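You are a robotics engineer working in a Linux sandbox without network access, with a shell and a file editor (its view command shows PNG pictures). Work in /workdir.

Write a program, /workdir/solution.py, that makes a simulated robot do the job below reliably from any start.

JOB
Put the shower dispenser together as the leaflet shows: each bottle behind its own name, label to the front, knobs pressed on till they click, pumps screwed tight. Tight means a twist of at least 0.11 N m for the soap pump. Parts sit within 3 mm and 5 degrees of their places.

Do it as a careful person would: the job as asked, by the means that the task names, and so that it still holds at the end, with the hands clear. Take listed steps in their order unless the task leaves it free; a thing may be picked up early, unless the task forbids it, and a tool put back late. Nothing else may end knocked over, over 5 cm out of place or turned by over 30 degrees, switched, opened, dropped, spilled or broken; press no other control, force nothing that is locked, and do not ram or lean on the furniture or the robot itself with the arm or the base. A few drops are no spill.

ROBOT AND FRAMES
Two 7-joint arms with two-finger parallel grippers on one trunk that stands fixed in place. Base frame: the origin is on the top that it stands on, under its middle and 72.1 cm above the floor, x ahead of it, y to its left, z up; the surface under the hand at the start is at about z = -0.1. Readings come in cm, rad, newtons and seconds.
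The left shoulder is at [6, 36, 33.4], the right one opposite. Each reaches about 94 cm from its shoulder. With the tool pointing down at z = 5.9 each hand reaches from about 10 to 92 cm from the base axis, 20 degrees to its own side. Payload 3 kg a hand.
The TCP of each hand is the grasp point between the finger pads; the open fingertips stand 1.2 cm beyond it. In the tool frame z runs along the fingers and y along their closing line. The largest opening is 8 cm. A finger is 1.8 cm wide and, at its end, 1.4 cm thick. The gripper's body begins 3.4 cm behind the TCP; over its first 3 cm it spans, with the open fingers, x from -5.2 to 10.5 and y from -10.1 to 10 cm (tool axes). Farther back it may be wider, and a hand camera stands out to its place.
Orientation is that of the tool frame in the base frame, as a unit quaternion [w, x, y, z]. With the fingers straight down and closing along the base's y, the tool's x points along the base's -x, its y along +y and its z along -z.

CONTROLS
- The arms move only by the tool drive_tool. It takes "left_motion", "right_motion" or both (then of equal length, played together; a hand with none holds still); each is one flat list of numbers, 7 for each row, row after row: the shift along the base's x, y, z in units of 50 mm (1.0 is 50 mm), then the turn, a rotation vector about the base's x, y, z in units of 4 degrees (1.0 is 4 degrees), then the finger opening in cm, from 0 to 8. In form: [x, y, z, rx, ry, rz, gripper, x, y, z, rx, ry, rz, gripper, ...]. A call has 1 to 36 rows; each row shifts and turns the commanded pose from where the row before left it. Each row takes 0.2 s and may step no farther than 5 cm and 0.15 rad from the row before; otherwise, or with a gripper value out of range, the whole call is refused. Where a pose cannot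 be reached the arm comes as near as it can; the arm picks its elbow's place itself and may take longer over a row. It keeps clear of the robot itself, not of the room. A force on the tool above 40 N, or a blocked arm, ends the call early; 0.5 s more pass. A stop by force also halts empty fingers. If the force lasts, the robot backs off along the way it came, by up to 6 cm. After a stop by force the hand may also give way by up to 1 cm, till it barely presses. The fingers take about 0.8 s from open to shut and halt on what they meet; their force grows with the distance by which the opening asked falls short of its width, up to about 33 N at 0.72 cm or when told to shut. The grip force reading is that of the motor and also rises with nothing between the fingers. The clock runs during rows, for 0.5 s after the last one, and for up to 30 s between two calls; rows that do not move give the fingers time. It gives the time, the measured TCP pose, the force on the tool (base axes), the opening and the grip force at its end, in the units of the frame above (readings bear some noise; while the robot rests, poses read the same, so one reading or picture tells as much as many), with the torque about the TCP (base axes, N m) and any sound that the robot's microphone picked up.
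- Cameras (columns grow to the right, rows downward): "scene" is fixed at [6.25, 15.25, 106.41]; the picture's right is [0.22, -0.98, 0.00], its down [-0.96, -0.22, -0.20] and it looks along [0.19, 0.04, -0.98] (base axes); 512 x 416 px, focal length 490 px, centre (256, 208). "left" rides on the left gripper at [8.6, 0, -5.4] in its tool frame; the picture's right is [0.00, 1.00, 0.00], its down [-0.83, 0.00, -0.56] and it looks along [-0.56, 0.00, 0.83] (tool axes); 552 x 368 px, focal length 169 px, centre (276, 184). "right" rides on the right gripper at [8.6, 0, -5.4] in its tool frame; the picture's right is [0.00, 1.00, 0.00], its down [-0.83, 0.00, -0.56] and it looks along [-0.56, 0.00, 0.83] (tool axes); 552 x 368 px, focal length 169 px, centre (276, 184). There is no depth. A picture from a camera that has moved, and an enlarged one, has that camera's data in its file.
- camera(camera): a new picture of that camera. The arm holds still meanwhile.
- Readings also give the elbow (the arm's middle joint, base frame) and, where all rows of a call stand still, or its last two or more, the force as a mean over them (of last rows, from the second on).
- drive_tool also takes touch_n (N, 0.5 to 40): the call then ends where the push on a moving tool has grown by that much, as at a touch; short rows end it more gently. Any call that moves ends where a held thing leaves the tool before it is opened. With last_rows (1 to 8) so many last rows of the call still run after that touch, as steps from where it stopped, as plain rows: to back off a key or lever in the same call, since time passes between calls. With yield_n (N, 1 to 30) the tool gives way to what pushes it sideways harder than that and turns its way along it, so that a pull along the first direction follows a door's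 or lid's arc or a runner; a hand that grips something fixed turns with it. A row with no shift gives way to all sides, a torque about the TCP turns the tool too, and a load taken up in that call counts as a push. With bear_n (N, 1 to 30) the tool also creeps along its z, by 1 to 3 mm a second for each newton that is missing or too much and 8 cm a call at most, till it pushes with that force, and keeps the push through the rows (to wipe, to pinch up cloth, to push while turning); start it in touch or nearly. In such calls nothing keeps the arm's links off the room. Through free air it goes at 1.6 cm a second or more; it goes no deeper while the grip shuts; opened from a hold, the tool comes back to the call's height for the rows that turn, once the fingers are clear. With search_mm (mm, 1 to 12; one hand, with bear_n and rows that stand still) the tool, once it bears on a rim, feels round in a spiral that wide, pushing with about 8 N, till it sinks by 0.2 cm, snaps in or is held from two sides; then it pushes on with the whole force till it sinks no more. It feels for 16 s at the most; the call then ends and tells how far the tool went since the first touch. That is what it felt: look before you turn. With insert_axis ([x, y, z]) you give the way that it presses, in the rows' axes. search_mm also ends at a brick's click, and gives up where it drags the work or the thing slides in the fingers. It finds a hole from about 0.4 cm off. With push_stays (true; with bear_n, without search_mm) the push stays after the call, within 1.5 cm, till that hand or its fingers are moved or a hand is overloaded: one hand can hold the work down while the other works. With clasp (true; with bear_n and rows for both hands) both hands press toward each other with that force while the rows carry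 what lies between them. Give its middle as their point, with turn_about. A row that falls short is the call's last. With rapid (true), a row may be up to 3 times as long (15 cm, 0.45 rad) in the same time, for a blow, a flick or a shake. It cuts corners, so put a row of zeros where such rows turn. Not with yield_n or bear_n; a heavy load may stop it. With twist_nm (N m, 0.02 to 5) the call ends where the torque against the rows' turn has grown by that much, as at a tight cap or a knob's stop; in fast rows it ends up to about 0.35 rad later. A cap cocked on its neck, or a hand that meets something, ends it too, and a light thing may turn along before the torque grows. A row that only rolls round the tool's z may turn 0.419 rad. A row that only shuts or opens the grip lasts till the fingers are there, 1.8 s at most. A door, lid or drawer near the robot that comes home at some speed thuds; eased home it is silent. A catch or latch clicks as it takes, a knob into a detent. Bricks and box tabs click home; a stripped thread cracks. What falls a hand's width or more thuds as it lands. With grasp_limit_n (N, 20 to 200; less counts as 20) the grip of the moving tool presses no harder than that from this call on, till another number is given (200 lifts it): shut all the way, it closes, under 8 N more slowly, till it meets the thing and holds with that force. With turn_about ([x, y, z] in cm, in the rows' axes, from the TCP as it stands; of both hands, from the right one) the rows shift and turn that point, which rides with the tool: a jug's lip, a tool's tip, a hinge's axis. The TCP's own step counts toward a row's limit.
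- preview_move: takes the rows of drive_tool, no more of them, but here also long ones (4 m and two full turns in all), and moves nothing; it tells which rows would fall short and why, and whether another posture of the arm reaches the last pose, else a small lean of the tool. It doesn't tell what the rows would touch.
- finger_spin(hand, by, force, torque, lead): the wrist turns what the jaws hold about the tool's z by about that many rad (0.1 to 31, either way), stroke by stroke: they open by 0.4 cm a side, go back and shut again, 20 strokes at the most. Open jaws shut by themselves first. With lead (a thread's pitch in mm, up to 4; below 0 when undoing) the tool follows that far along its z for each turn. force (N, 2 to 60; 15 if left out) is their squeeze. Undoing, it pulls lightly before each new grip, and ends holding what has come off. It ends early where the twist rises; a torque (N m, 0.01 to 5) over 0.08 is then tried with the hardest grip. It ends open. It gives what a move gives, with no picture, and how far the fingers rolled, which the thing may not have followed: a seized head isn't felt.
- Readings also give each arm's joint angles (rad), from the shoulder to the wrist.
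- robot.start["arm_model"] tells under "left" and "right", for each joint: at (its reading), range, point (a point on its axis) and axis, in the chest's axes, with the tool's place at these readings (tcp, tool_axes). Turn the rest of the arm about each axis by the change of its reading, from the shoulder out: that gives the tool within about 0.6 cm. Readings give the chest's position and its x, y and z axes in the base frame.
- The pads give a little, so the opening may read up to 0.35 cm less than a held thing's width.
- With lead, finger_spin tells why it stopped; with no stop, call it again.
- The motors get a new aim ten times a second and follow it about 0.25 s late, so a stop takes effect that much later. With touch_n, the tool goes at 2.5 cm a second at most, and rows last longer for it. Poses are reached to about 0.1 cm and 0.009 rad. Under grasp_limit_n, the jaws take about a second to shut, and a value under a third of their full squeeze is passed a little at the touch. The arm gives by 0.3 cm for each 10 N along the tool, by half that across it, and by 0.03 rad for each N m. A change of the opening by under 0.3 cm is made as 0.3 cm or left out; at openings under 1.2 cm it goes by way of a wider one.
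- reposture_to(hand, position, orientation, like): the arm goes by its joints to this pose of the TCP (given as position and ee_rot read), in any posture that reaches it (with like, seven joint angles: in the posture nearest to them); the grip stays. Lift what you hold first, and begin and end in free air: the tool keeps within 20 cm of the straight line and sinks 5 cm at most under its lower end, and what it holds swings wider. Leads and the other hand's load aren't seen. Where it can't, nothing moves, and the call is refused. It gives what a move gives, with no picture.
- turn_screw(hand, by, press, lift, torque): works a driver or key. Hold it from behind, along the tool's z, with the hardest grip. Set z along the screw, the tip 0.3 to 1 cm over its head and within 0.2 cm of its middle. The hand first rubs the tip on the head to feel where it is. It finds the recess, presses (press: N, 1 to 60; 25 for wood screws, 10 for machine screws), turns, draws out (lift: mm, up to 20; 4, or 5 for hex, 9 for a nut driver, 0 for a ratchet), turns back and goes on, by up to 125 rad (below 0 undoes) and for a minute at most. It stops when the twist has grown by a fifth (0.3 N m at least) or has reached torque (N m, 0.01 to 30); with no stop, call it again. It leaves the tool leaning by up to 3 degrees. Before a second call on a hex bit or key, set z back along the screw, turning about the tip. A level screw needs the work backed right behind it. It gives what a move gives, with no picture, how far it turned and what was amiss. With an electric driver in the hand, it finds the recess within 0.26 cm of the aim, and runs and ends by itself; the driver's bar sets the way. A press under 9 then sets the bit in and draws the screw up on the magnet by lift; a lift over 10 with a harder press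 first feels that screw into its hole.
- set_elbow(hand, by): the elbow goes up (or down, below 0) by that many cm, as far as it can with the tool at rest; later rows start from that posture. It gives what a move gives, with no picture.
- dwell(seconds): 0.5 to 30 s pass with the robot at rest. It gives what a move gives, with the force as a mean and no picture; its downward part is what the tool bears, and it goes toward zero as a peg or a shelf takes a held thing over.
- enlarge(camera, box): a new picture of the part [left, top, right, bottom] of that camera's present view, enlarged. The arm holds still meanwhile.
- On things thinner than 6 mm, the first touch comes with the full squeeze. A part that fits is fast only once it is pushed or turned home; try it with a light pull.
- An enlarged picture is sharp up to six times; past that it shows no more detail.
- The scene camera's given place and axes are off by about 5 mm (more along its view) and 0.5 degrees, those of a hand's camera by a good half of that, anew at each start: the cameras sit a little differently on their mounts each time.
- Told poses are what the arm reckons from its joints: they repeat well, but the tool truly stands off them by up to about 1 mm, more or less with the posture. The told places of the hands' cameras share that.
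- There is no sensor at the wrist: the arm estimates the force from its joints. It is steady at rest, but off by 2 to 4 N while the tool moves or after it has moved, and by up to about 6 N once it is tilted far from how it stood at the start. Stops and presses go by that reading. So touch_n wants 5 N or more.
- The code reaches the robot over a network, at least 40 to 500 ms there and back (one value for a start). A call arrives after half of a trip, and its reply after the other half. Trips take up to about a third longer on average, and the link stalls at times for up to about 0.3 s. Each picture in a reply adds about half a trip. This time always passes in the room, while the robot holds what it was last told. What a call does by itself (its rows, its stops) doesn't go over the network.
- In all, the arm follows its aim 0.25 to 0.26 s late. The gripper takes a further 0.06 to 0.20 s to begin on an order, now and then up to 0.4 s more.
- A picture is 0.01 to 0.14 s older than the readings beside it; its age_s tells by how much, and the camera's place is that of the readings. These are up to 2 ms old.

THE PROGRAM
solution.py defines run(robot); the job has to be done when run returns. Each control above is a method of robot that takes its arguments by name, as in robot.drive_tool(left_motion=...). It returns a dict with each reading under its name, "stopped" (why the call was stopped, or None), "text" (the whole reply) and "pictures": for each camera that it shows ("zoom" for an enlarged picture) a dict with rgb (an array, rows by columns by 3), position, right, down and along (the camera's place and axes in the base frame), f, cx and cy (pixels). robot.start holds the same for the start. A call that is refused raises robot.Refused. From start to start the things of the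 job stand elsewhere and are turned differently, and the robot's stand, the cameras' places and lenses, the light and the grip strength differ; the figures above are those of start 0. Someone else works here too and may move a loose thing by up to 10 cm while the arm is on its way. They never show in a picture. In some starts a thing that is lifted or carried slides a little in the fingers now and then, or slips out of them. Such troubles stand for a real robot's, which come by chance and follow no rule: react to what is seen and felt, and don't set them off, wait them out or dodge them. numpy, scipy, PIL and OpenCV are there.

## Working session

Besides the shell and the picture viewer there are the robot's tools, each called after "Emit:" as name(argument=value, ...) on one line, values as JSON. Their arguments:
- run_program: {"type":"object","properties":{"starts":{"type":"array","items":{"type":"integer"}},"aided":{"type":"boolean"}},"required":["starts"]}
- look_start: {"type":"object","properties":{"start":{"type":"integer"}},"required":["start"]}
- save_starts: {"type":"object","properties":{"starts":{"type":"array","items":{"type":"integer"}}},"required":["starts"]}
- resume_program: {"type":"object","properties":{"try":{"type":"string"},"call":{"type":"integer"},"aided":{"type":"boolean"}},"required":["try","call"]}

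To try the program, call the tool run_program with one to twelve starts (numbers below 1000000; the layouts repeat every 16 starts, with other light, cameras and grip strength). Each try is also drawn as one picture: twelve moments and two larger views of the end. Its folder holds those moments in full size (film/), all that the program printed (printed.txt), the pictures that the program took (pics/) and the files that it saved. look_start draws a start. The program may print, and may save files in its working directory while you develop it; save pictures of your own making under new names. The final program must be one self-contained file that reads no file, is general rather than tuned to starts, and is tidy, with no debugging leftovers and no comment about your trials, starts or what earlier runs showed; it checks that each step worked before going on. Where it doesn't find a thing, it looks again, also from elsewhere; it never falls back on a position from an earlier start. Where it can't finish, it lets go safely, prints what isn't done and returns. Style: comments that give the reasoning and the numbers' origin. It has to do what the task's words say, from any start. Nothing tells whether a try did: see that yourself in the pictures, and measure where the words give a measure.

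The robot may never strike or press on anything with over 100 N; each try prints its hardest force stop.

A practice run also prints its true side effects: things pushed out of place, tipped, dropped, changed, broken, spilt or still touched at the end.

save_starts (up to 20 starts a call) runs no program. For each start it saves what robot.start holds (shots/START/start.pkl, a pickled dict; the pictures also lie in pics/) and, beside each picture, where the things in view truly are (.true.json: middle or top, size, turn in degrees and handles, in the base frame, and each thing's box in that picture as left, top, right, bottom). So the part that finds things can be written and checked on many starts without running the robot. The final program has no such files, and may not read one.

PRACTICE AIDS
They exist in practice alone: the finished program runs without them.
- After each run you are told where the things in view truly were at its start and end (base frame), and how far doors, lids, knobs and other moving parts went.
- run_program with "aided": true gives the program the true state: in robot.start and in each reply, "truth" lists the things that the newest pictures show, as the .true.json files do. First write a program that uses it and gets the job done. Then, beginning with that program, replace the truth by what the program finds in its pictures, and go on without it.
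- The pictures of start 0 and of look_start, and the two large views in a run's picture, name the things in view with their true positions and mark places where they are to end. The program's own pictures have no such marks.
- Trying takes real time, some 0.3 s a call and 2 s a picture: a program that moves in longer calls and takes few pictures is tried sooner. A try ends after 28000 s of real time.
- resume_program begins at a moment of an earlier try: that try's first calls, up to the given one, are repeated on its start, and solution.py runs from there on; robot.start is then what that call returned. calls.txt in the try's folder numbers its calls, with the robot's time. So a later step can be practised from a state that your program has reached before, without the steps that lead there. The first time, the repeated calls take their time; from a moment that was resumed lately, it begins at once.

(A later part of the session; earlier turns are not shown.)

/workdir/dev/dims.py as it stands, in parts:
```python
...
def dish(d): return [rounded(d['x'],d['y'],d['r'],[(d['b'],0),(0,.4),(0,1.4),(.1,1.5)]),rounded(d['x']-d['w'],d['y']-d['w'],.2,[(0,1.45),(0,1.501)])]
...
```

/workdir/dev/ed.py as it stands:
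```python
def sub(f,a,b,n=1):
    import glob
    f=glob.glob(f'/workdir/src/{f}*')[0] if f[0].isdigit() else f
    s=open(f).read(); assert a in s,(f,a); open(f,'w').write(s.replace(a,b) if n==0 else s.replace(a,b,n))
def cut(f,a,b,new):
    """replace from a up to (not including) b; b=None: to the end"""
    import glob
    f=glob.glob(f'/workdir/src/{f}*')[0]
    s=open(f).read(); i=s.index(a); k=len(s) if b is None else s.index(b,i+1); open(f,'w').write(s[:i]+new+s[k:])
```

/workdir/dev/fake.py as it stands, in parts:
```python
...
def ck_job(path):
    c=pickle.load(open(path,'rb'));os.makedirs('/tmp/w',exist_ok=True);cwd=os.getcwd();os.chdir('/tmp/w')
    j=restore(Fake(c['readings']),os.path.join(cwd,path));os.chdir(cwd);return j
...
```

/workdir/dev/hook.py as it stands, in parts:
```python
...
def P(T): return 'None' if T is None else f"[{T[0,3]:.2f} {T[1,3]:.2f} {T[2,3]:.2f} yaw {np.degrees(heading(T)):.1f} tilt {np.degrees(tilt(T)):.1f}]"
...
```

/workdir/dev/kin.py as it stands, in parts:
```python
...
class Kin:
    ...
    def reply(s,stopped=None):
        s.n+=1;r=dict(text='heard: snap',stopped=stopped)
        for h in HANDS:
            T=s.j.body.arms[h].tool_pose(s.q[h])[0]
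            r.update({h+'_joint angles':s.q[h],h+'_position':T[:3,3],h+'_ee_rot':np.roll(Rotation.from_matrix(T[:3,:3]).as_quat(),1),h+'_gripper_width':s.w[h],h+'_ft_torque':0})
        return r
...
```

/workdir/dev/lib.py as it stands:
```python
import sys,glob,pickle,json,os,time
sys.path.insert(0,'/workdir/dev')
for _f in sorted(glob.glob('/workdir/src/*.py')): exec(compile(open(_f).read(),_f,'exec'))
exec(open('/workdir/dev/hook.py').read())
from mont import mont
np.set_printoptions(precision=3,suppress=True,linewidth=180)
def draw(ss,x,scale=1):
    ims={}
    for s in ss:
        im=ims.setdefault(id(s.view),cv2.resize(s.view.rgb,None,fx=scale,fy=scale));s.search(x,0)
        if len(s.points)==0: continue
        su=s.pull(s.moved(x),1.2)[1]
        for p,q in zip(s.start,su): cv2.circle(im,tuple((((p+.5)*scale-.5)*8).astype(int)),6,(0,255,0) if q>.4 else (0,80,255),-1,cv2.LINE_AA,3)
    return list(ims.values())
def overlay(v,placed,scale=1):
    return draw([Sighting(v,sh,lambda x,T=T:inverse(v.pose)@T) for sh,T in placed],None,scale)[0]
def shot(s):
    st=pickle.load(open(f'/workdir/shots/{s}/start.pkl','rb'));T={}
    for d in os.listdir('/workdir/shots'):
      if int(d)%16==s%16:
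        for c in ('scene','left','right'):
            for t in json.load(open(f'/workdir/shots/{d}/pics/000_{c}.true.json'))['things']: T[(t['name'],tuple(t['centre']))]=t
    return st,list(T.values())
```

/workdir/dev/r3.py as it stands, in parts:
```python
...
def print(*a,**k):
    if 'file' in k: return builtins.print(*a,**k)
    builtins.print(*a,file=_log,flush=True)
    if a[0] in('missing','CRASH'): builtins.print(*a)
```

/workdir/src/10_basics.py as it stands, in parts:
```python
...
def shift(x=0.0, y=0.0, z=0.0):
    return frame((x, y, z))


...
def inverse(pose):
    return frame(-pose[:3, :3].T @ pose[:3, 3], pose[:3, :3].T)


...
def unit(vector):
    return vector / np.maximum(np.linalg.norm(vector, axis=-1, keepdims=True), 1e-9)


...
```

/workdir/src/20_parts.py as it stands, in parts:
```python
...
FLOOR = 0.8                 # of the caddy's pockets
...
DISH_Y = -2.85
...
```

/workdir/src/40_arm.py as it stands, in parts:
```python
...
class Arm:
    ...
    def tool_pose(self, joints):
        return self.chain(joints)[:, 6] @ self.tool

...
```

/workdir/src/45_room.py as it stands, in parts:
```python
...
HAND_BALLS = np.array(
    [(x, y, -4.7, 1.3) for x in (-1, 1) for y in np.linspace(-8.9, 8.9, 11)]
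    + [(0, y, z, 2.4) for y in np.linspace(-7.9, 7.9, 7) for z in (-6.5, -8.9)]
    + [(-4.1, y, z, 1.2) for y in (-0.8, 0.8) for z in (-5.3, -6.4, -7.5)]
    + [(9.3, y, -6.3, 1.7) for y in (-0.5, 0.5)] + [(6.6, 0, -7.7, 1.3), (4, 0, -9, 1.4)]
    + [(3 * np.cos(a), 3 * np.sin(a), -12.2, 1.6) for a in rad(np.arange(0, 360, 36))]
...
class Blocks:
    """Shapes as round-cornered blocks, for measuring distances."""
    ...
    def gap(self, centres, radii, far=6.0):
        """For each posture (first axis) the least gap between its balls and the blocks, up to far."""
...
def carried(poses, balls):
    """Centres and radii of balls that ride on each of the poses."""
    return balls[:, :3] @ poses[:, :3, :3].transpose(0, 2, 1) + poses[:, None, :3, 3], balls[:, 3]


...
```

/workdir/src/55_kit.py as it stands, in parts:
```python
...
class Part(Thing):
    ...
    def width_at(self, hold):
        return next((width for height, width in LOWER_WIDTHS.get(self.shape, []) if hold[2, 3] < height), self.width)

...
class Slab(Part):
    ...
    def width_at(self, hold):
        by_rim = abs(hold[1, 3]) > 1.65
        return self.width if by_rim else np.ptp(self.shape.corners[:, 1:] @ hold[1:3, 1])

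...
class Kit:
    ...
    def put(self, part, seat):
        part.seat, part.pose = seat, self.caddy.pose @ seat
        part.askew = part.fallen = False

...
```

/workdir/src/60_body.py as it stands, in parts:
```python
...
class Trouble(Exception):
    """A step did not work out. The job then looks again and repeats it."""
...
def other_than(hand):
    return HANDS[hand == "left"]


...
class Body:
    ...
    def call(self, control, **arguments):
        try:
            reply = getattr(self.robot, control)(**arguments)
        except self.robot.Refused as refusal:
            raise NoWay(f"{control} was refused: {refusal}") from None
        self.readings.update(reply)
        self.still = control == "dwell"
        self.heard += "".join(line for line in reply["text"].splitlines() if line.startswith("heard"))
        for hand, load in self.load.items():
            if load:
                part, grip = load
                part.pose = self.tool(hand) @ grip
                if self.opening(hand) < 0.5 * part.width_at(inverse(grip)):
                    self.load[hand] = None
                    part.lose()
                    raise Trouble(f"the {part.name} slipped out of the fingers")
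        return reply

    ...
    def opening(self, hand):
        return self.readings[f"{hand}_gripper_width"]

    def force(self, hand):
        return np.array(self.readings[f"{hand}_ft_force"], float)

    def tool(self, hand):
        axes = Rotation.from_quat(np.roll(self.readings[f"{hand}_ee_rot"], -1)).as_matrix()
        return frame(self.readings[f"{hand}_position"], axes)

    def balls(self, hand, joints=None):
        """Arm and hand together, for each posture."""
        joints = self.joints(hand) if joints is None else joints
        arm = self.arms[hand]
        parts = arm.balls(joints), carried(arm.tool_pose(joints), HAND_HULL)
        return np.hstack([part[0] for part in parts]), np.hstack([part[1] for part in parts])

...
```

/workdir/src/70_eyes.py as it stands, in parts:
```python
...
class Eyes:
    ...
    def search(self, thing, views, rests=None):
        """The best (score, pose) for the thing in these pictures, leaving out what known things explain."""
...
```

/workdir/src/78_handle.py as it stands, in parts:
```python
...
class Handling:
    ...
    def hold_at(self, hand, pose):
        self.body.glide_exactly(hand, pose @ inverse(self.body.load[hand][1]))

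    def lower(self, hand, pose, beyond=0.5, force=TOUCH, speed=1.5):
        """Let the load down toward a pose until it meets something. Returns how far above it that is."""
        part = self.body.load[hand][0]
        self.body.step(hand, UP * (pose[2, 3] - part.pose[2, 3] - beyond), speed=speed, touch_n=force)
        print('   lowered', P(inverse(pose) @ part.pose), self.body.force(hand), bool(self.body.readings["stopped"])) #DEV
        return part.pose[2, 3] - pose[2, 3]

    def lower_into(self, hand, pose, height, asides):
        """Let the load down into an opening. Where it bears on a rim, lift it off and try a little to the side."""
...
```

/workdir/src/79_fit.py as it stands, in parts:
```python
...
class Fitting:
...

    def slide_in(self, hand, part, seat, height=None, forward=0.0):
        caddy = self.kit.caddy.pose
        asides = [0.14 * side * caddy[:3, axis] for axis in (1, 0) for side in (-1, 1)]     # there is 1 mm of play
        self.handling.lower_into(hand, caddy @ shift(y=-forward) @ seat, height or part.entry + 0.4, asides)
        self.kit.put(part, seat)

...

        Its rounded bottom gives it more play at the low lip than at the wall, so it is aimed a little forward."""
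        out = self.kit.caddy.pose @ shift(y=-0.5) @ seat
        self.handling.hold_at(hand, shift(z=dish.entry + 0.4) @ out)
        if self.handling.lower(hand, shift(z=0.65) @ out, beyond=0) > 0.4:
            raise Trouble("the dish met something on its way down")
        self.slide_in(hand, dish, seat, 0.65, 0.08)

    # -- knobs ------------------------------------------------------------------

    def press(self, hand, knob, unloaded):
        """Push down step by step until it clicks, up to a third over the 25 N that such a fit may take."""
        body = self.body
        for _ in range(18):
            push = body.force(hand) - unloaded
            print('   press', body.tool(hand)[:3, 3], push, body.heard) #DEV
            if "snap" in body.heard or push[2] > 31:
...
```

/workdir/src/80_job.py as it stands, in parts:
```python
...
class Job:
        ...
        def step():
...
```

```bash
cd /workdir/dev && python - <<'EOF'
from ed import *
cut('79','    def slide_in(self','    # -- knobs','''    def slide_in(self, hand, part, seat):
        caddy = self.kit.caddy.pose
        asides = [0.14 * side * caddy[:3, axis] for axis in (1, 0) for side in (-1, 1)]     # there is 1 mm of play
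        self.handling.lower_into(hand, caddy @ seat, part.entry + 0.4, asides)
        self.kit.put(part, seat)

    # -- the dish -----------------------------------------------------------------

    def feel(self, hand, way):
        """Creep this way until the load touches, and ease off again. False if it meets nothing."""
        touched = self.body.step(hand, way, speed=0.3, touch_n=6.0)["stopped"]
        print('   felt', P(inverse(self.kit.caddy.pose @ shift(0, DISH_Y, FLOOR)) @ self.kit.dish.pose), self.body.force(hand), bool(touched), [(t['centre'], t.get('tilt'), t.get('foot_top_z')) for t in self.body.readings.get('truth', []) if 'dish' in t['name']]) #DEV
        self.body.step(hand, -0.06 * unit(way), speed=0.3)
        return bool(touched)

    def lay_in(self, hand, dish, seat):
        """The dish has under 1 mm of play, less than the camera may be off by, so it is put in by touch.

        It comes down clear of the wall behind it, to just over the 0.5 cm lip, and is brought up to that wall.
        The end that is farther from the fingers is let down on the lip, and drops in when the other is pushed home."""
        handling, caddy = self.handling, self.kit.caddy.pose
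        end = np.copysign(1, (self.body.tool(hand) - dish.pose)[:3, 3] @ caddy[:3, 0])
        out = caddy @ shift(-0.35 * end, -0.5) @ seat
        handling.hold_at(hand, shift(z=dish.entry + 0.4) @ out)
        if handling.lower(hand, shift(z=0.85) @ out, beyond=0) > 0.4:
            raise Trouble("the dish met something on its way down")
        self.feel(hand, 0.9 * caddy[:3, 1])
        for _ in range(3):
            if handling.lower(hand, caddy @ seat, speed=0.5) > 0.4:
                self.feel(hand, 0.6 * caddy[:3, 1])
            elif not self.feel(hand, 0.9 * end * caddy[:3, 0]):
                break
            elif handling.lower(hand, caddy @ seat, speed=0.5) < handling.HOME:
                return self.kit.put(dish, seat)
        raise Trouble("the dish did not go down into its place")

''')
sub('60','''                if self.opening(hand) < 0.5 * part.width_at(inverse(grip)):''','''                if self.opening(hand) < 0.5 * part.width_at(inverse(grip)) or "left the tool" in (reply["stopped"] or ""):''')
EOF
grep -n "stopped" ../runs/035_start18/printed.txt | head; cat r0.py; grep -n "def lose" -A14 ../src/*.py; sed -n 1,200p ../runs/035_start28/log.txt | cut -c1-170 | grep -v "^      trial" | head -150
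```

```text
../src/50_find.py:54:    def lose(self):
../src/50_find.py-55-        if self.pose is not None:
../src/50_find.py-56-            self.pose, self.last_pose = None, self.pose
../src/50_find.py-57-
../src/50_find.py-58-    def aligned(self, pose, like):
../src/50_find.py-59-        """Of the poses that look the same as this one, that nearest to another."""
../src/50_find.py-60-        turned = heading(inverse(like) @ pose)
../src/50_find.py-61-        return pose @ spin(z=(wrap(turned, self.period) if self.period else 0) - turned)
../src/50_find.py-62-
../src/50_find.py-63-    def has_stayed(self, before, after):
../src/50_find.py-64-        return apart(before, after) < 1.2 and angle_between(self.aligned(after, before), before) < 0.3
../src/50_find.py-65-
../src/50_find.py-66-    def corners(self):
../src/50_find.py-67-        return apply(self.pose, self.shape.corners)
../src/50_find.py-68-
find leaflet 0.55 [66.23 -13.33 -0.01 yaw -87.5 tilt 0.0]
find caddy 0.74 [38.80 -12.92 -0.08 yaw -109.3 tilt 0.0]
cal 0.765607946449018 {'left': array([ 0.07,  0.24,  0.23, -0.09, -0.34, -0.07]), 'right': array([-0.09,  0.09, -0.32,  0.22,  0.1 , -0.19]), 'scene': array([0., 0., 0., 
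names [[0.53, 0.0, 0.0], [0.0, 0.85, 0.0], [0.0, 0.0, 0.58]]
find shampoo bottle 0.6 [18.61 3.98 -0.47 yaw 71.5 tilt 0.0]
   label shampoo bottle [0.48 0.72 0.   1.  ] [ 73.  20.   0. 124.] [ 0.01 -0.02  0.   -0.31]
find conditioner bottle 0.72 [35.49 21.93 -0.45 yaw 66.3 tilt 0.0]
   label conditioner bottle [0.73 0.   0.   1.  ] [  6.   0.   0. 131.] [-0.01  0.    0.   -0.33]
find body wash bottle 0.54 [28.96 9.57 -0.46 yaw 8.2 tilt 0.0]
   label body wash bottle [1. 0. 0. 0.] [323.   0.   0.  41.] [-0.81  0.    0.    0.1 ]
find locking bar 0.61 [42.97 14.12 0.44 yaw 92.8 tilt 0.0]
find drip dish 0.62 [19.85 -33.35 -0.45 yaw 121.8 tilt 0.0]
find first pump 0.54 [43.85 -50.41 8.93 yaw -88.9 tilt 0.0]
find second pump 0.52 [43.81 -43.33 8.92 yaw -88.9 tilt 0.0]
find third pump 0.53 [43.75 -36.31 8.93 yaw -90.3 tilt 0.0]
find first knob 0.62 [29.18 -32.00 -0.45 yaw -0.9 tilt 0.0]
find second knob 0.49 [23.51 -45.69 -0.45 yaw 2.9 tilt 0.0]
leaflet [66.23 -13.33 -0.01 yaw -87.5 tilt 0.0] 
caddy [38.86 -13.07 -0.44 yaw -109.6 tilt 0.0] 
rack [43.74 -43.19 -0.44 yaw -89.1 tilt 0.0] 
drip dish [19.85 -33.35 -0.45 yaw 121.8 tilt 0.0] True
shampoo bottle [18.61 3.98 -0.47 yaw 71.5 tilt 0.0] False
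conditioner bottle [35.49 21.93 -0.45 yaw 66.3 tilt 0.0] False
body wash bottle [28.96 9.57 -0.46 yaw -81.8 tilt 0.0] False
locking bar [42.97 14.12 0.44 yaw 92.8 tilt 0.0] True
first knob [29.18 -32.00 -0.45 yaw -0.9 tilt 0.0] True
second knob [23.51 -45.69 -0.45 yaw 2.9 tilt 0.0] True
first pump [43.85 -50.41 8.93 yaw -88.9 tilt 0.0] True
second pump [43.81 -43.33 8.92 yaw -88.9 tilt 0.0] True
third pump [43.75 -36.31 8.93 yaw -90.3 tilt 0.0] True
checkpoint 0 call 37
take drip dish left 3.15 [-7.00 -1.85 1.80 yaw 180.0 tilt 180.0] [ 1.15  1.18  0.28  1.05 -0.32  0.95 -2.71]
   preview left hand would fall short: row 5, 6, 7, 8, 9, 10, 11, 12, 19, 20 (row 5: the arm would meet the other arm; short by 4.9 cm and 0.0 rad; another posture of the
take drip dish left 3.31 [-7.00 -1.85 1.80 yaw -0.0 tilt 180.0] [ 1.15  1.18  0.28  1.05 -0.32  0.95  0.43]
   preview left hand would fall short: row 4, 5, 6, 7, 8, 9, 10, 11, 12, 13, 14, 15, 16, 17, 18, 19, 20 (row 4: the arm would meet the other arm; short by 1.8 cm and 0.01
take drip dish left 3.7 [-7.00 -1.85 1.80 yaw 180.0 tilt 171.4] [ 1.19  1.09  0.19  1.26 -0.32  0.68 -2.66]
   preview left hand would fall short: row 4 (row 4: the arm would meet the other arm; short by 3.2 cm and 0.07 rad; another posture of the arm reaches the last pose)
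take drip dish left 3.99 [-7.00 -1.85 1.80 yaw -0.0 tilt 171.4] [ 1.28  1.07  0.06  1.26 -0.15  0.67  0.4 ]
   legs 3 drift [-0.4   0.14  0.59 -0.05 -0.72  0.16  0.31]
find drip dish 0.0 None
   confirm [20.08 -33.52 -0.45 yaw 121.9 tilt 1.2] 0.38
drip dish: the drip dish is not where it was
TROUBLE at call 53
checkpoint t53 call 53
seek drip dish 0.62 [19.97 -26.75 -0.43 yaw 122.0 tilt 0.0]
checkpoint x77 call 77
examined drip dish 0.66 [20.09 -26.65 -0.65 yaw 122.1 tilt 9.3]
   ripple 0.045
   ripple 0.037
   ripple 0.074
take drip dish left 1.79 [0.00 -1.85 1.80 yaw 180.0 tilt 180.0] [ 1.2   0.76  0.11  1.87  0.18  0.48 -3.03]
   preview left hand would fall short: row 4, 5, 6, 7, 8, 9, 10, 11, 12 (row 4: the arm would meet the robot's body; short by 1.5 cm and 0.017 rad; another posture of the
take drip dish left 2.0 [0.00 -1.85 1.80 yaw -0.0 tilt 180.0] [1.18 0.76 0.13 1.87 0.15 0.48 0.13]
   preview left hand would fall short: row 4, 5, 6, 7, 8, 9, 10, 11, 12 (row 4: the arm would meet the robot's body; short by 1.4 cm and 0.017 rad; another posture of the
take drip dish left 2.03 [-3.50 -1.85 1.80 yaw 180.0 tilt 180.0] [ 1.15  0.83  0.14  1.72  0.1   0.56 -2.99]
   preview left hand would fall short: row 4 (row 4: the arm would meet the other arm; short by 1.3 cm and 0.035 rad; another posture of the arm reaches the last pose)
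take drip dish left 2.2 [-3.50 -1.85 1.80 yaw -0.0 tilt 180.0] [1.19 0.83 0.1  1.72 0.15 0.56 0.12]
   preview left hand would fall short: row 4 (row 4: the arm would meet the other arm; short by 2.1 cm and 0.052 rad; another posture of the arm reaches the last pose)
take drip dish left 3.23 [-3.50 -1.85 1.80 yaw 180.0 tilt 162.8] [ 1.16  0.96  0.11  1.4   0.14  1.04 -3.03]
   preview left hand would fall short: row 4 (row 4: the arm would meet the other arm; short by 0.7 cm and 0.035 rad; another posture of the arm reaches the last pose)
take drip dish left 3.53 [0.00 -1.85 1.80 yaw 180.0 tilt 162.8] [ 1.22  0.74  0.1   2.05  0.09  0.02 -2.93]
   preview left hand would fall short: row 4, 5, 6, 7, 8, 9, 10, 11, 12 (row 4: the arm would meet the robot's body; short by 1.2 cm and 0.017 rad; another posture of the
take drip dish left 2.49 [0.00 -1.85 1.80 yaw -0.0 tilt 171.4] [1.19 0.8  0.1  1.74 0.18 0.72 0.1 ]
   preview left hand would fall short: row 4 (row 4: the arm would meet the robot's body; short by 1.5 cm and 0.035 rad; another posture of the arm reaches the last pose)
take drip dish left 4.27 [0.00 -1.85 1.80 yaw -0.0 tilt 162.8] [1.22 0.74 0.1  2.05 0.09 0.02 0.21]
   preview left hand would fall short: row 4, 5, 6, 7, 8, 9, 10, 11, 12 (row 4: the arm would meet the robot's body; short by 1.4 cm and 0.017 rad; another posture of the
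take drip dish left 1.79 [0.00 -1.85 1.80 yaw 180.0 tilt 180.0] [ 1.2   0.76  0.11  1.87  0.18  0.48 -3.03]
   preview left hand would fall short: row 4, 5, 6, 7, 8, 9, 10, 11, 12 (row 4: the arm would meet the robot's body; short by 1.5 cm and 0.017 rad; another posture of the
take drip dish left 2.0 [0.00 -1.85 1.80 yaw -0.0 tilt 180.0] [1.18 0.76 0.13 1.87 0.15 0.48 0.13]
   preview left hand would fall short: row 7, 8, 9, 10, 11, 12 (row 7: the arm would meet the robot's body; short by 2.9 cm and 0.0 rad; another posture of the arm reache
take drip dish left 2.03 [-3.50 -1.85 1.80 yaw 180.0 tilt 180.0] [ 1.15  0.83  0.14  1.72  0.1   0.56 -2.99]
   preview left hand would fall short: row 4, 5, 6, 7, 8, 9, 10, 11, 12 (row 4: the arm would meet the robot's body; short by 0.9 cm and 0.017 rad; another posture of the
drip dish: the drip dish is out of reach
TROUBLE at call 106
checkpoint t106 call 106
take drip dish left 1.6 [0.00 -1.85 1.80 yaw 180.0 tilt 180.0] [ 1.13  0.76  0.18  1.87  0.08  0.48 -2.97]
   preview left hand would fall short: row 4, 5, 6, 7, 8, 9, 10, 11, 12 (row 4: the arm would meet the robot's body; short by 1.4 cm and 0.017 rad; another posture of the
take drip dish left 3.03 [-3.50 -1.85 1.80 yaw 180.0 tilt 162.8] [ 1.12  0.97  0.17  1.4   0.09  1.04 -3.  ]
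   preview left hand would fall short: row 7, 8, 9, 10, 11, 12 (row 7: the arm would meet the robot's body; short by 1.5 cm and 0.0 rad; another posture of the arm reache
take drip dish left 1.86 [-3.50 -1.85 1.80 yaw 180.0 tilt 180.0] [ 1.13  0.84  0.17  1.72  0.06  0.56 -2.97]
   preview left hand would fall short: row 4, 5, 6, 7, 8, 9, 10, 11, 12 (row 4: the arm would meet the robot's body; short by 1.4 cm and 0.017 rad; another posture of the
take drip dish left 3.42 [0.00 -1.85 1.80 yaw 180.0 tilt 162.8] [ 1.2   0.74  0.11  2.05 -0.02  0.02 -2.84]
   preview left hand would fall short: row 4, 5, 6, 7, 8, 9, 10, 11, 12 (row 4: the arm would meet the robot's body; short by 1.2 cm and 0.017 rad; another posture of the
take drip dish right 4.41 [0.00 -1.85 1.80 yaw -0.0 tilt 180.0] [ 0.31  0.44  0.5   2.76  2.26 -0.22 -0.45]
   preview right hand would fall short: row 11, 12 (row 11: the arm would meet the robot's body; short by 0.6 cm and 0.017 rad; another posture of the arm reaches the las
take drip dish left 2.47 [0.00 -1.85 1.80 yaw -0.0 tilt 180.0] [1.2  0.76 0.11 1.87 0.18 0.48 0.11]
   preview left hand would fall short: row 4, 5, 6, 7, 8, 9, 10, 11, 12 (row 4: the arm would meet the robot's body; short by 1.3 cm and 0.035 rad; another posture of the
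take drip dish right 4.63 [0.00 -1.85 1.80 yaw 180.0 tilt 180.0] [ 1.13  0.5  -0.81  2.88 -1.78 -0.33 -0.01]
   preview right hand would fall short: row 8 (row 8: the arm would meet the robot's body; short by 2.0 cm and 0.017 rad; another posture of the arm reaches the last pose
take drip dish right 4.68 [0.00 -1.85 1.80 yaw -0.0 tilt 171.4] [ 0.67  0.46 -0.52  2.84 -1.89 -0.32 -3.21]
   preview right hand would fall short: row 8 (row 8: the arm would meet the robot's body; short by 2.1 cm and 0.052 rad; another posture of the arm reaches the last pose
take drip dish left 1.6 [0.00 -1.85 1.80 yaw 180.0 tilt 180.0] [ 1.13  0.76  0.18  1.87  0.08  0.48 -2.97]
   preview left hand would fall short: row 7, 8, 9, 10, 11, 12 (row 7: the arm would meet the robot's body; short by 2.9 cm and 0.0 rad; another posture of the arm reache
take drip dish left 3.03 [-3.50 -1.85 1.80 yaw 180.0 tilt 162.8] [ 1.12  0.97  0.17  1.4   0.09  1.04 -3.  ]
   legs 3 drift [-0.26  0.08  0.34 -0.01 -0.34  0.02  0.18]
   confirm [19.94 -26.49 -0.15 yaw 122.0 tilt 6.8] 0.48
drip dish: the drip dish is not where it was
TROUBLE at call 148
checkpoint t148 call 148
seek drip dish 0.61 [20.02 -26.75 -0.43 yaw 122.0 tilt 0.0]
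checkpoint x171 call 171
examined drip dish 0.67 [20.08 -26.67 -0.66 yaw 122.2 tilt 9.6]
   ripple 0.044
   ripple 0.042
   ripple 0.072
take drip dish left 4.44 [0.00 -1.85 1.80 yaw -0.0 tilt 154.2] [1.18 0.96 0.1  1.41 0.19 1.19 0.09]
   preview left hand would fall short: row 4, 5, 6, 7, 8, 9, 10, 11, 12 (row 4: the arm would meet the robot's body; short by 1.0 cm and 0.017 rad; another posture of the
take drip dish left 1.74 [0.00 -1.85 1.80 yaw 180.0 tilt 180.0] [ 1.19  0.76  0.11  1.87  0.19  0.48 -3.04]
   preview left hand would fall short: row 4, 5, 6, 7, 8, 9, 10, 11, 12 (row 4: the arm would meet the robot's body; short by 1.3 cm and 0.035 rad; another posture of the
take drip dish left 3.23 [-3.50 -1.85 1.80 yaw 180.0 tilt 162.8] [ 1.17  0.96  0.1   1.4   0.17  1.04 -3.04]
   legs 3 drift [ 0.02 -0.   -0.03  0.    0.03  0.   -0.02]
   confirm [19.87 -26.41 -0.13 yaw 122.1 tilt 7.7] 0.49
drip dish: the drip dish is not where it was
TROUBLE at call 186
checkpoint t186 call 186
seek drip dish 0.59 [20.00 -26.75 -0.43 yaw 122.0 tilt 0.0]
checkpoint x209 call 209
examined drip dish 0.67 [20.08 -26.66 -0.65 yaw 122.2 tilt 8.9]
   ripple 0.042
   ripple 0.036
   ripple 0.074
take drip dish right 4.53 [0.00 -1.85 1.80 yaw 180.0 tilt 180.0] [ 0.23  0.44  0.63  2.84  1.99 -0.24 -3.28]
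   preview right hand would fall short: row 8, 9, 10, 11, 12, 13, 14, 15, 16 (row 8: the arm would meet the robot's body; short by 1.1 cm and 0.052 rad; another posture o
take drip dish right 4.74 [0.00 -1.85 1.80 yaw -0.0 tilt 180.0] [ 1.26  0.56 -0.92  2.91 -1.65 -0.41 -3.26]
   preview right hand would fall short: row 8 (row 8: the arm would meet the robot's body; short by 0.9 cm and 0.017 rad; another posture of the arm reaches the last pose
take drip dish right 4.87 [0.00 -1.85 1.80 yaw 180.0 tilt 171.4] [ 0.63  0.45 -0.49  2.85 -1.89 -0.29 -0.09]
   preview right hand would fall short: row 6, 7, 8, 9, 10, 11, 12, 13, 14, 15, 16, 17, 18 (row 6: the arm would meet the robot's body; short by 1.7 cm and 0.052 rad; ano
take drip dish left 2.08 [0.00 -1.85 1.80 yaw -0.0 tilt 180.0] [1.2  0.76 0.1  1.87 0.17 0.48 0.12]
   preview left hand would fall short: row 4, 5, 6, 7, 8, 9, 10, 11, 12 (row 4: the arm would meet the robot's body; short by 1.6 cm and 0.035 rad; another posture of the
take drip dish left 3.61 [0.00 -1.85 1.80 yaw 180.0 tilt 162.8] [ 1.16  0.75  0.12  2.04 -0.21  0.02 -2.68]
   preview left hand would fall short: row 4, 5, 6, 7, 8, 9, 10, 11, 12 (row 4: the arm would meet the robot's body; short by 1.3 cm and 0.017 rad; another posture of the
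take drip dish left 4.41 [0.00 -1.85 1.80 yaw -0.0 tilt 162.8] [1.23 0.74 0.09 2.05 0.08 0.02 0.23]
   preview left hand would fall short: row 7, 8, 9, 10, 11, 12, 19, 20, 21, 22, 23, 24 (row 7: the arm would meet the robot's body; short by 3.1 cm and 0.0 rad; another p
take drip dish left 4.62 [0.00 -1.85 1.80 yaw -0.0 tilt 154.2] [1.18 0.96 0.09 1.41 0.18 1.19 0.1 ]
   preview left hand would fall short: row 4 (row 4: the arm would meet the other arm; short by 2.7 cm and 0.052 rad; another posture of the arm reaches the last pose)
take drip dish left 3.26 [-3.50 -1.85 1.80 yaw 180.0 tilt 162.8] [ 1.18  0.96  0.09  1.4   0.16  1.04 -3.03]
   preview left hand would fall short: row 4 (row 4: the arm would meet the other arm; short by 0.8 cm and 0.052 rad; another posture of the arm reaches the last pose)
take drip dish right 4.53 [0.00 -1.85 1.80 yaw 180.0 tilt 180.0] [ 0.23  0.44  0.63  2.84  1.99 -0.24 -3.28]
   preview right hand would fall short: row 4, 5, 6, 7, 8, 9, 10, 11, 12, 13 (row 4: the arm would meet the robot's body; short by 4.9 cm and 0.122 rad; another posture o
take drip dish right 4.74 [0.00 -1.85 1.80 yaw -0.0 tilt 180.0] [ 1.26  0.56 -0.92  2.91 -1.65 -0.41 -3.26]
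   preview right hand would fall short: row 11, 12 (row 11: joint 4 at its end (1 is at the shoulder); short by 3.5 cm and 0.105 rad; another posture of the arm reaches t
take drip dish right 4.87 [0.00 -1.85 1.80 yaw 180.0 tilt 171.4] [ 0.63  0.45 -0.49  2.85 -1.89 -0.29 -0.09]
   preview right hand would fall short: row 4, 5, 6, 7, 8, 9, 10, 11, 12, 13 (row 4: the arm would meet the robot's body; short by 4.4 cm and 0.14 rad; another posture of
drip dish: the drip dish is out of reach
TROUBLE at call 245
checkpoint t245 call 245
drip dish: no hand can get at the drip dish
TROUBLE at call 245
checkpoint t245 call 245
seek drip dish 0.72 [20.06 -26.88 -0.43 yaw 122.0 tilt 0.0]
```

```bash
cd /workdir/dev && cat fake.py | head -60; cat > t14.py <<'EOF'
from fake import *
import glob,re
j=ck_job('../runs/035_start28/ck_0.pkl');b=j.body
rows=[]
for f in sorted(glob.glob('../runs/0[23]*/log.txt')):
    L=open(f).read().split('\n')
    for i,l in enumerate(L):
        m=re.match(r'take (.*) (left|right) [\d.]+ \[.*\] \[(.*)\]',l)
        if not m: continue
        q=np.array(m[3].split(),float);h=m[2];nx=L[i+1]
        if nx.startswith('   preview'): why=re.search(r'\(row \d+: ([^;]*);',nx);why=why[1] if why else nx[:60]
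        elif 'no way' in nx or nx.startswith('take'): continue
        else: why='ok'
        a=b.arms[h];body=carried(a.tool_pose(q),HAND_BALLS);c,r=a.balls(q);o=a.ball_links>=2
        rows.append((round(float(b.feet[other_than(h)].gap(*body)[0]),1),round(float(b.feet[h].gap(*body)[0]),1),round(float(b.feet[h].gap(c[:,o],r[o])[0]),1),round(float(Blocks(b.fixed[:2]).gap(*body)[0]),1),round(float(Blocks(b.fixed[:2]).gap(c[:,o],r[o])[0]),1),why[-20:],h,m[1][-6:],f[8:19]))
from collections import Counter
for r,n in sorted(Counter(rows).items(),key=lambda e:min(e[0][:5])):
    if min(r[:5])<4.5 or r[5]!='ok': builtins.print(*r,n)
EOF
python t14.py
```

```text
from lib import *
class Fake:
    class Refused(Exception): pass
    def __init__(s,st): s.start=st
def true_pose(t):
    T=shift(t['centre'][0],t['centre'][1],t['foot_top_z'][0])@spin(z=rad(t['yaw']))
    return T@shift(0,1,TUBE) if 'pump' in t['name'] else T
def fake_job(s):
    st,T=shot(s);j=Job(Fake(st))
    first=[j.eyes.view(p,c) for c,p in st['pictures'].items()]
    j.room.table,j.room.width=find_table(first)
    by=lambda n:[true_pose(t) for t in T if n in t['name']]
    for n,ts in (('caddy',[j.kit.caddy]),('leaflet',[j.kit.leaflet]),('dish',[j.kit.dish]),('shampoo',j.kit.bottles[:1]),('condi',j.kit.bottles[1:2]),('body',j.kit.bottles[2:]),('bar',[j.kit.bar]),('knob',j.kit.knobs),('pump',j.kit.pumps)):
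        for t,p in zip(ts,by(n)): t.pose=p
    j.room.level=j.kit.caddy.pose[2,3];j.room.unseen=0
    j.kit.rack.pose=shift(*np.mean([p.pose[:2,3] for p in j.kit.pumps],0),j.room.level)@spin(z=heading(j.kit.pumps[0].pose))
    return j
def load(r,cal=None):
    v=View(r,r['camera'],r['cal'] if cal is None else cal.get(r['camera'],np.zeros(6)),r['opening']);v.colours=Colours(v.rgb);v.robot=np.unpackbits(r['robot'])[:v.rgb[...,0].size].reshape(v.rgb.shape[:2])>0;return v
def ck_job(path):
    c=pickle.load(open(path,'rb'));os.makedirs('/tmp/w',exist_ok=True);cwd=os.getcwd();os.chdir('/tmp/w')
    j=restore(Fake(c['readings']),os.path.join(cwd,path));os.chdir(cwd);return j
def pic(j,path,cam):
    d=json.load(open(path[:-4]+'.json'));d['rgb']=cv2.imread(path)[...,::-1];return j.eyes.view(d,cam)
def lastpic(run,n):
    "file of the picture taken at the program's call n"
    k=sum(1 for l in open(f'{run}/trace.txt') if l.split()[0].isdigit() and int(l.split()[0])<=n and l.split()[2] in('camera','enlarge'))
    return sorted((f for f in glob.glob(f'{run}/pics/*.png') if '/000_' not in f),key=lambda f:int(os.path.basename(f).split('_')[0]))[k-1]
1.4 6.0 6.0 6.0 6.0 eet the robot's body left p dish 028_start15 1
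1.4 6.0 6.0 6.0 6.0 d meet the other arm left p dish 028_start15 1
1.5 6.0 6.0 6.0 6.0 d meet the other arm left p dish 028_start15 1
1.6 6.0 6.0 6.0 6.0 eet the robot's body left p dish 035_start28 3
1.6 6.0 6.0 6.0 6.0 eet the robot's body left p dish 035_start31 1
1.7 6.0 6.0 6.0 6.0 d meet the other arm left p dish 027_start10 1
1.7 6.0 6.0 6.0 6.0 eet the robot's body left p dish 035_start28 1
1.7 6.0 6.0 6.0 6.0 d meet the other arm left p dish 035_start31 1
1.8 6.0 6.0 6.0 6.0 eet the robot's body left p dish 035_start31 2
1.9 6.0 6.0 6.0 6.0 eet the robot's body left p dish 027_start10 1
1.9 6.0 6.0 6.0 6.0 eet the robot's body left p dish 028_start15 1
1.9 6.0 6.0 6.0 6.0 eet the robot's body left p dish 035_start28 10
6.0 2.0 6.0 6.0 6.0 ok right p dish 028_start10 1
2.0 6.0 6.0 6.0 6.0 d meet the other arm left p dish 028_start15 1
2.0 6.0 6.0 6.0 6.0 eet the robot's body left p dish 035_start28 3
6.0 2.0 6.0 6.0 6.0 eet the robot's body right p dish 035_start28 1
2.1 6.0 6.0 6.0 6.0 d meet the other arm left p dish 028_start15 1
2.1 6.0 6.0 6.0 6.0 eet the robot's body left p dish 035_start28 8
6.0 2.1 6.0 6.0 6.0 eet the robot's body right p dish 035_start28 3
2.1 6.0 6.0 6.0 6.0 d meet the other arm left p dish 035_start31 2
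2.2 6.0 6.0 6.0 6.0 eet the robot's body left p dish 027_start6/ 1
2.2 6.0 6.0 6.0 6.0 eet the robot's body left p dish 028_start6/ 1
2.2 6.0 6.0 6.0 6.0 d meet the other arm left p dish 028_start6/ 1
2.2 6.0 6.0 6.0 6.0 eet the robot's body left p dish 031_start6/ 1
2.2 6.0 6.0 6.0 6.0 d meet the other arm left p dish 035_start28 1
6.0 2.2 4.9 6.0 6.0 eet the robot's body right p dish 035_start28 1
6.0 2.2 3.6 6.0 6.0 eet the robot's body right p dish 035_start28 1
6.0 2.2 3.6 6.0 6.0  is at the shoulder) right p dish 035_start28 1
2.2 6.0 6.0 6.0 6.0 eet the robot's body left p dish 035_start28 3
6.0 2.2 6.0 6.0 6.0 eet the robot's body right p dish 035_start28 1
6.0 2.3 6.0 6.0 6.0 ok right p dish 027_start10 1
6.0 2.3 5.9 6.0 6.0 ok right p dish 028_start10 1
2.3 6.0 6.0 6.0 6.0 eet the robot's body left p dish 035_start28 10
6.0 2.3 5.5 6.0 6.0 eet the robot's body right p dish 035_start28 2
6.0 2.3 6.0 6.0 6.0 eet the robot's body right p dish 035_start28 1
2.4 6.0 6.0 6.0 6.0 d meet the other arm left p dish 027_start14 1
2.4 6.0 6.0 6.0 6.0 eet the robot's body left p dish 027_start14 1
2.4 6.0 6.0 6.0 6.0 d meet the other arm left p dish 028_start14 2
2.4 6.0 6.0 6.0 6.0 d meet the other arm left p dish 031_start14 1
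2.4 6.0 6.0 6.0 6.0 eet the robot's body left p dish 031_start14 1
2.4 6.0 6.0 6.0 6.0 eet the robot's body left p dish 035_start28 6
6.0 2.4 6.0 6.0 6.0 ok right p dish 035_start28 1
6.0 2.5 6.0 6.0 6.0 eet the robot's body right p dish 035_start28 1
2.5 6.0 6.0 6.0 6.0 d meet the other arm left p dish 035_start28 1
2.5 6.0 6.0 6.0 6.0 eet the robot's body left p dish 035_start28 2
2.5 6.0 6.0 6.0 6.0 ok left p dish 035_start38 1
6.0 2.6 6.0 6.0 6.0 ok right p dish 031_start10 1
4.6 6.0 6.0 6.0 2.6 ok right bottle 034_start25 1
6.0 2.6 5.9 6.0 6.0 eet the robot's body right p dish 035_start28 1
6.0 2.6 6.0 6.0 6.0 eet the robot's body right p dish 035_start28 1
2.6 6.0 6.0 6.0 6.0 ok left p dish 035_start28 1
6.0 2.6 6.0 6.0 6.0 ok right p dish 035_start31 1
6.0 2.7 6.0 6.0 6.0 ok right p dish 028_start10 1
2.7 6.0 6.0 6.0 6.0 d meet the other arm right bottle 033_start22 1
2.7 6.0 6.0 6.0 6.0 ok right bottle 033_start22 1
6.0 2.7 6.0 6.0 6.0 ok right p dish 033_start26 1
6.0 2.8 6.0 6.0 6.0 ok right p dish 028_start10 1
2.8 6.0 6.0 6.0 6.0 eet the robot's body left p dish 033_start22 2
6.0 2.8 6.0 6.0 6.0 eet the robot's body right p dish 033_start26 1
6.0 6.0 6.0 2.8 3.8 eet the robot's body left bottle 034_start25 1
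2.8 6.0 6.0 6.0 6.0 d meet the other arm left p dish 035_start28 1
2.8 6.0 6.0 6.0 6.0 eet the robot's body left p dish 035_start28 7
6.0 6.0 6.0 2.8 3.9 eet the robot's body left bottle 035_start41 1
6.0 2.9 6.0 6.0 6.0 ok right p dish 028_start15 1
2.9 6.0 6.0 6.0 6.0 d meet the other arm left p dish 028_start6/ 1
6.0 2.9 6.0 6.0 6.0 ok right p dish 035_start42 2
3.0 6.0 6.0 6.0 6.0 d meet the other arm left p dish 027_start6/ 1
3.0 6.0 6.0 6.0 6.0 d meet the other arm left p dish 031_start6/ 1
6.0 6.0 6.0 3.0 4.9 ok left bottle 032_start13 1
3.0 6.0 6.0 6.0 6.0 ok right bottle 033_start22 1
3.0 6.0 6.0 6.0 6.0 ok left p dish 035_start28 1
3.0 6.0 6.0 6.0 6.0 eet the robot's body left p dish 035_start28 2
3.1 6.0 6.0 6.0 6.0 d meet the other arm left p dish 025_start8/ 1
6.0 3.1 4.9 6.0 6.0 ok right p dish 027_start10 1
6.0 6.0 6.0 3.1 6.0 ok left bottle 031_start14 1
6.0 6.0 6.0 4.4 3.1 ok right bottle 031_start9/ 1
3.1 6.0 6.0 6.0 6.0 d meet the other arm left p dish 032_start2/ 1
3.1 6.0 6.0 6.0 6.0 ok left t pump 032_start4/ 1
3.1 6.0 6.0 6.0 6.0 d meet the other arm left p dish 032_start8/ 1
6.0 6.0 6.0 4.2 3.1 ok right bottle 034_start25 1
3.1 6.0 6.0 6.0 6.0 d meet the other arm left p dish 035_start28 1
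3.1 6.0 6.0 6.0 6.0 eet the robot's body left p dish 035_start28 1
3.2 6.0 6.0 6.0 6.0 ok left knob 027_start13 1
6.0 6.0 6.0 3.2 3.6 ok right p dish 028_start16 1
6.0 6.0 6.0 3.2 3.6 ok right p dish 031_start16 1
6.0 3.2 6.0 6.0 6.0 ok right t knob 031_start5/ 1
3.2 6.0 6.0 6.0 6.0 ok left d knob 032_start4/ 1
6.0 3.2 6.0 6.0 6.0 ok right t knob 033_start21 1
3.2 6.0 6.0 6.0 6.0 eet the robot's body left p dish 033_start22 1
3.2 6.0 6.0 6.0 6.0 d meet the other arm left p dish 035_start18 1
6.0 3.2 6.0 6.0 6.0 ok right d knob 035_start37 1
3.3 6.0 6.0 6.0 6.0 ok left p dish 025_start2/ 1
6.0 6.0 6.0 3.3 3.7 ok right p dish 027_start0/ 1
3.3 6.0 6.0 6.0 6.0 ok left p dish 027_start12 1
6.0 3.3 6.0 6.0 6.0 ok right p dish 027_start7/ 1
6.0 3.3 6.0 6.0 6.0 ok right p dish 028_start7/ 1
6.0 6.0 6.0 3.3 3.7 ok right p dish 032_start0/ 1
3.3 6.0 6.0 6.0 6.0 ok left p dish 032_start12 1
3.3 6.0 6.0 6.0 6.0 d meet the other arm left p dish 032_start8/ 1
3.3 6.0 6.0 6.0 6.0 ok left p dish 032_start8/ 1
6.0 3.3 5.5 6.0 6.0 ok right d knob 032_start8/ 1
3.3 6.0 6.0 6.0 6.0 d meet the other arm left p dish 035_start28 2
3.3 6.0 6.0 6.0 6.0 eet the robot's body left p dish 035_start28 1
6.0 6.0 6.0 4.8 3.3 ok right bottle 035_start41 1
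6.0 3.4 6.0 6.0 6.0 ok right p dish 027_start10 1
6.0 6.0 6.0 4.8 3.4 ok left bottle 027_start9/ 1
3.4 6.0 6.0 6.0 6.0 ok left p dish 033_start22 1
3.4 6.0 6.0 6.0 6.0 eet the robot's body left p dish 035_start28 2
3.4 6.0 6.0 6.0 6.0 ok left p dish 035_start28 1
3.4 6.0 6.0 6.0 6.0 d meet the other arm left p dish 035_start28 1
6.0 3.4 4.2 6.0 6.0 ok right p dish 035_start39 1
3.5 6.0 6.0 6.0 6.0 eet the robot's body left p dish 035_start28 1
6.0 6.0 6.0 3.5 6.0 ok left bottle 035_start31 1
3.6 6.0 6.0 6.0 6.0 d meet the other arm left p dish 025_start8/ 1
3.6 6.0 6.0 6.0 6.0 d meet the other arm left d knob 032_start13 1
3.6 6.0 6.0 6.0 6.0 ok left p dish 032_start8/ 1
3.6 6.0 6.0 6.0 6.0 d meet the other arm left p dish 035_start24 2
3.6 6.0 6.0 6.0 6.0 ok left p dish 035_start24 1
3.6 6.0 6.0 6.0 6.0 d meet the other arm left p dish 035_start28 1
3.6 6.0 6.0 6.0 6.0 eet the robot's body left p dish 035_start28 3
3.6 6.0 6.0 6.0 6.0 d meet the other arm left p dish 036_start24 1
3.6 6.0 6.0 6.0 6.0 ok left p dish 036_start24 1
6.0 6.0 6.0 3.7 6.0 ok left bottle 025_start3/ 1
3.7 6.0 6.0 6.0 6.0 d meet the other arm left p dish 025_start8/ 1
3.7 6.0 6.0 6.0 6.0 ok left p dish 025_start8/ 1
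3.7 6.0 6.0 6.0 6.0 d meet the other arm left p dish 027_start6/ 2
6.0 6.0 6.0 3.7 6.0 ok left bottle 028_start15 1
3.7 6.0 6.0 6.0 6.0 d meet the other arm left p dish 028_start6/ 2
3.7 6.0 6.0 6.0 6.0 d meet the other arm left p dish 031_start6/ 2
6.0 3.7 6.0 6.0 6.0 ok right p dish 031_start7/ 1
3.7 6.0 6.0 6.0 6.0 ok left t pump 032_start8/ 1
3.7 6.0 6.0 6.0 6.0 d meet the other arm left p dish 035_start24 1
3.7 6.0 6.0 6.0 6.0 d meet the other arm left p dish 036_start24 2
6.0 3.8 6.0 6.0 6.0 ok right p dish 027_start4/ 1
6.0 3.8 6.0 6.0 6.0 ok right p dish 028_start4/ 1
6.0 3.8 6.0 6.0 6.0 ok right p dish 031_start4/ 1
6.0 3.8 6.0 6.0 6.0 ok right p dish 032_start4/ 1
6.0 3.8 6.0 6.0 6.0 ok right p dish 035_start23 1
3.8 6.0 6.0 6.0 6.0 d meet the other arm left p dish 035_start24 1
3.8 6.0 6.0 6.0 6.0 ok left p dish 035_start28 1
3.8 6.0 6.0 6.0 6.0 d meet the other arm left t knob 035_start29 1
3.8 6.0 6.0 6.0 6.0 ok left d knob 035_start36 1
3.8 6.0 6.0 6.0 6.0 d meet the other arm left p dish 036_start24 1
6.0 6.0 6.0 6.0 3.9 ok right bottle 032_start13 1
6.0 3.9 6.0 6.0 6.0 ok right p dish 033_start20 1
4.8 6.0 6.0 6.0 3.9 ok right bottle 033_start25 1
6.0 3.9 6.0 6.0 6.0 ok right p dish 034_start20 1
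6.0 6.0 6.0 3.9 4.0 ok right ng bar 034_start25 1
3.9 6.0 6.0 6.0 6.0 d meet the other arm left p dish 035_start28 1
4.0 6.0 6.0 6.0 6.0 d meet the other arm left p dish 025_start8/ 1
6.0 6.0 6.0 4.0 6.0 ok left bottle 032_start3/ 1
4.0 6.0 6.0 6.0 6.0 d meet the other arm left p dish 032_start8/ 2
5.4 6.0 6.0 4.0 4.7 ok right ng bar 035_start41 1
6.0 6.0 6.0 4.7 4.1 ok right bottle 031_start14 1
4.1 6.0 6.0 6.0 6.0 ok left p dish 033_start22 1
6.0 6.0 6.0 4.1 6.0 ok left bottle 035_start37 1
4.1 6.0 6.0 6.0 6.0 d meet the other arm left p dish 035_start38 2
6.0 6.0 6.0 6.0 4.2 ok right bottle 025_start8/ 1
6.0 6.0 6.0 5.0 4.2 ok right bottle 027_start14 1
6.0 4.2 6.0 6.0 6.0 ok right p dish 027_start6/ 1
6.0 4.2 6.0 6.0 6.0 ok right p dish 028_start6/ 1
6.0 4.2 6.0 6.0 6.0 ok right p dish 031_start6/ 1
6.0 6.0 6.0 6.0 4.2 ok right bottle 032_start8/ 1
6.0 6.0 6.0 5.3 4.2 ok right bottle 035_start24 1
6.0 6.0 6.0 4.2 6.0 ok left bottle 035_start37 1
6.0 6.0 6.0 4.2 5.5 ok right bottle 035_start39 1
6.0 6.0 6.0 4.2 4.4 ok left bottle 035_start41 1
6.0 6.0 6.0 4.2 6.0 ok left bottle 035_start41 1
6.0 4.3 6.0 6.0 6.0  is at the shoulder) right p dish 028_start10 1
6.0 6.0 6.0 4.3 6.0 ok left bottle 032_start13 1
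6.0 6.0 6.0 6.0 4.3 ok right bottle 033_start25 2
6.0 6.0 6.0 4.4 6.0 ok right bottle 027_start12 1
4.4 6.0 6.0 6.0 6.0 eet the robot's body left p dish 027_start14 1
6.0 6.0 6.0 4.4 4.6 ok left bottle 027_start9/ 1
6.0 6.0 6.0 4.4 6.0 ok right bottle 032_start12 1
6.0 6.0 6.0 6.0 4.4 ok right bottle 035_start29 1
4.5 6.0 6.0 6.0 6.0 d meet the other arm left p dish 028_start14 1
4.5 6.0 6.0 6.0 6.0 d meet the other arm left p dish 031_start14 1
6.0 4.5 5.9 6.0 6.0 eet the robot's body right d knob 031_start7/ 1
6.0 6.0 5.4 6.0 6.0 eet the robot's body right t knob 034_start20 1
6.0 6.0 6.0 6.0 6.0  is at the shoulder) right d knob 031_start10 1
6.0 6.0 6.0 6.0 6.0 d meet the other arm left d knob 031_start5/ 1
6.0 6.0 6.0 6.0 6.0 eet the robot's body right t knob 032_start4/ 1
6.0 6.0 6.0 6.0 6.0 d meet the other arm left d knob 033_start21 1
6.0 6.0 6.0 6.0 6.0 eet the robot's body right d knob 033_start26 1
```

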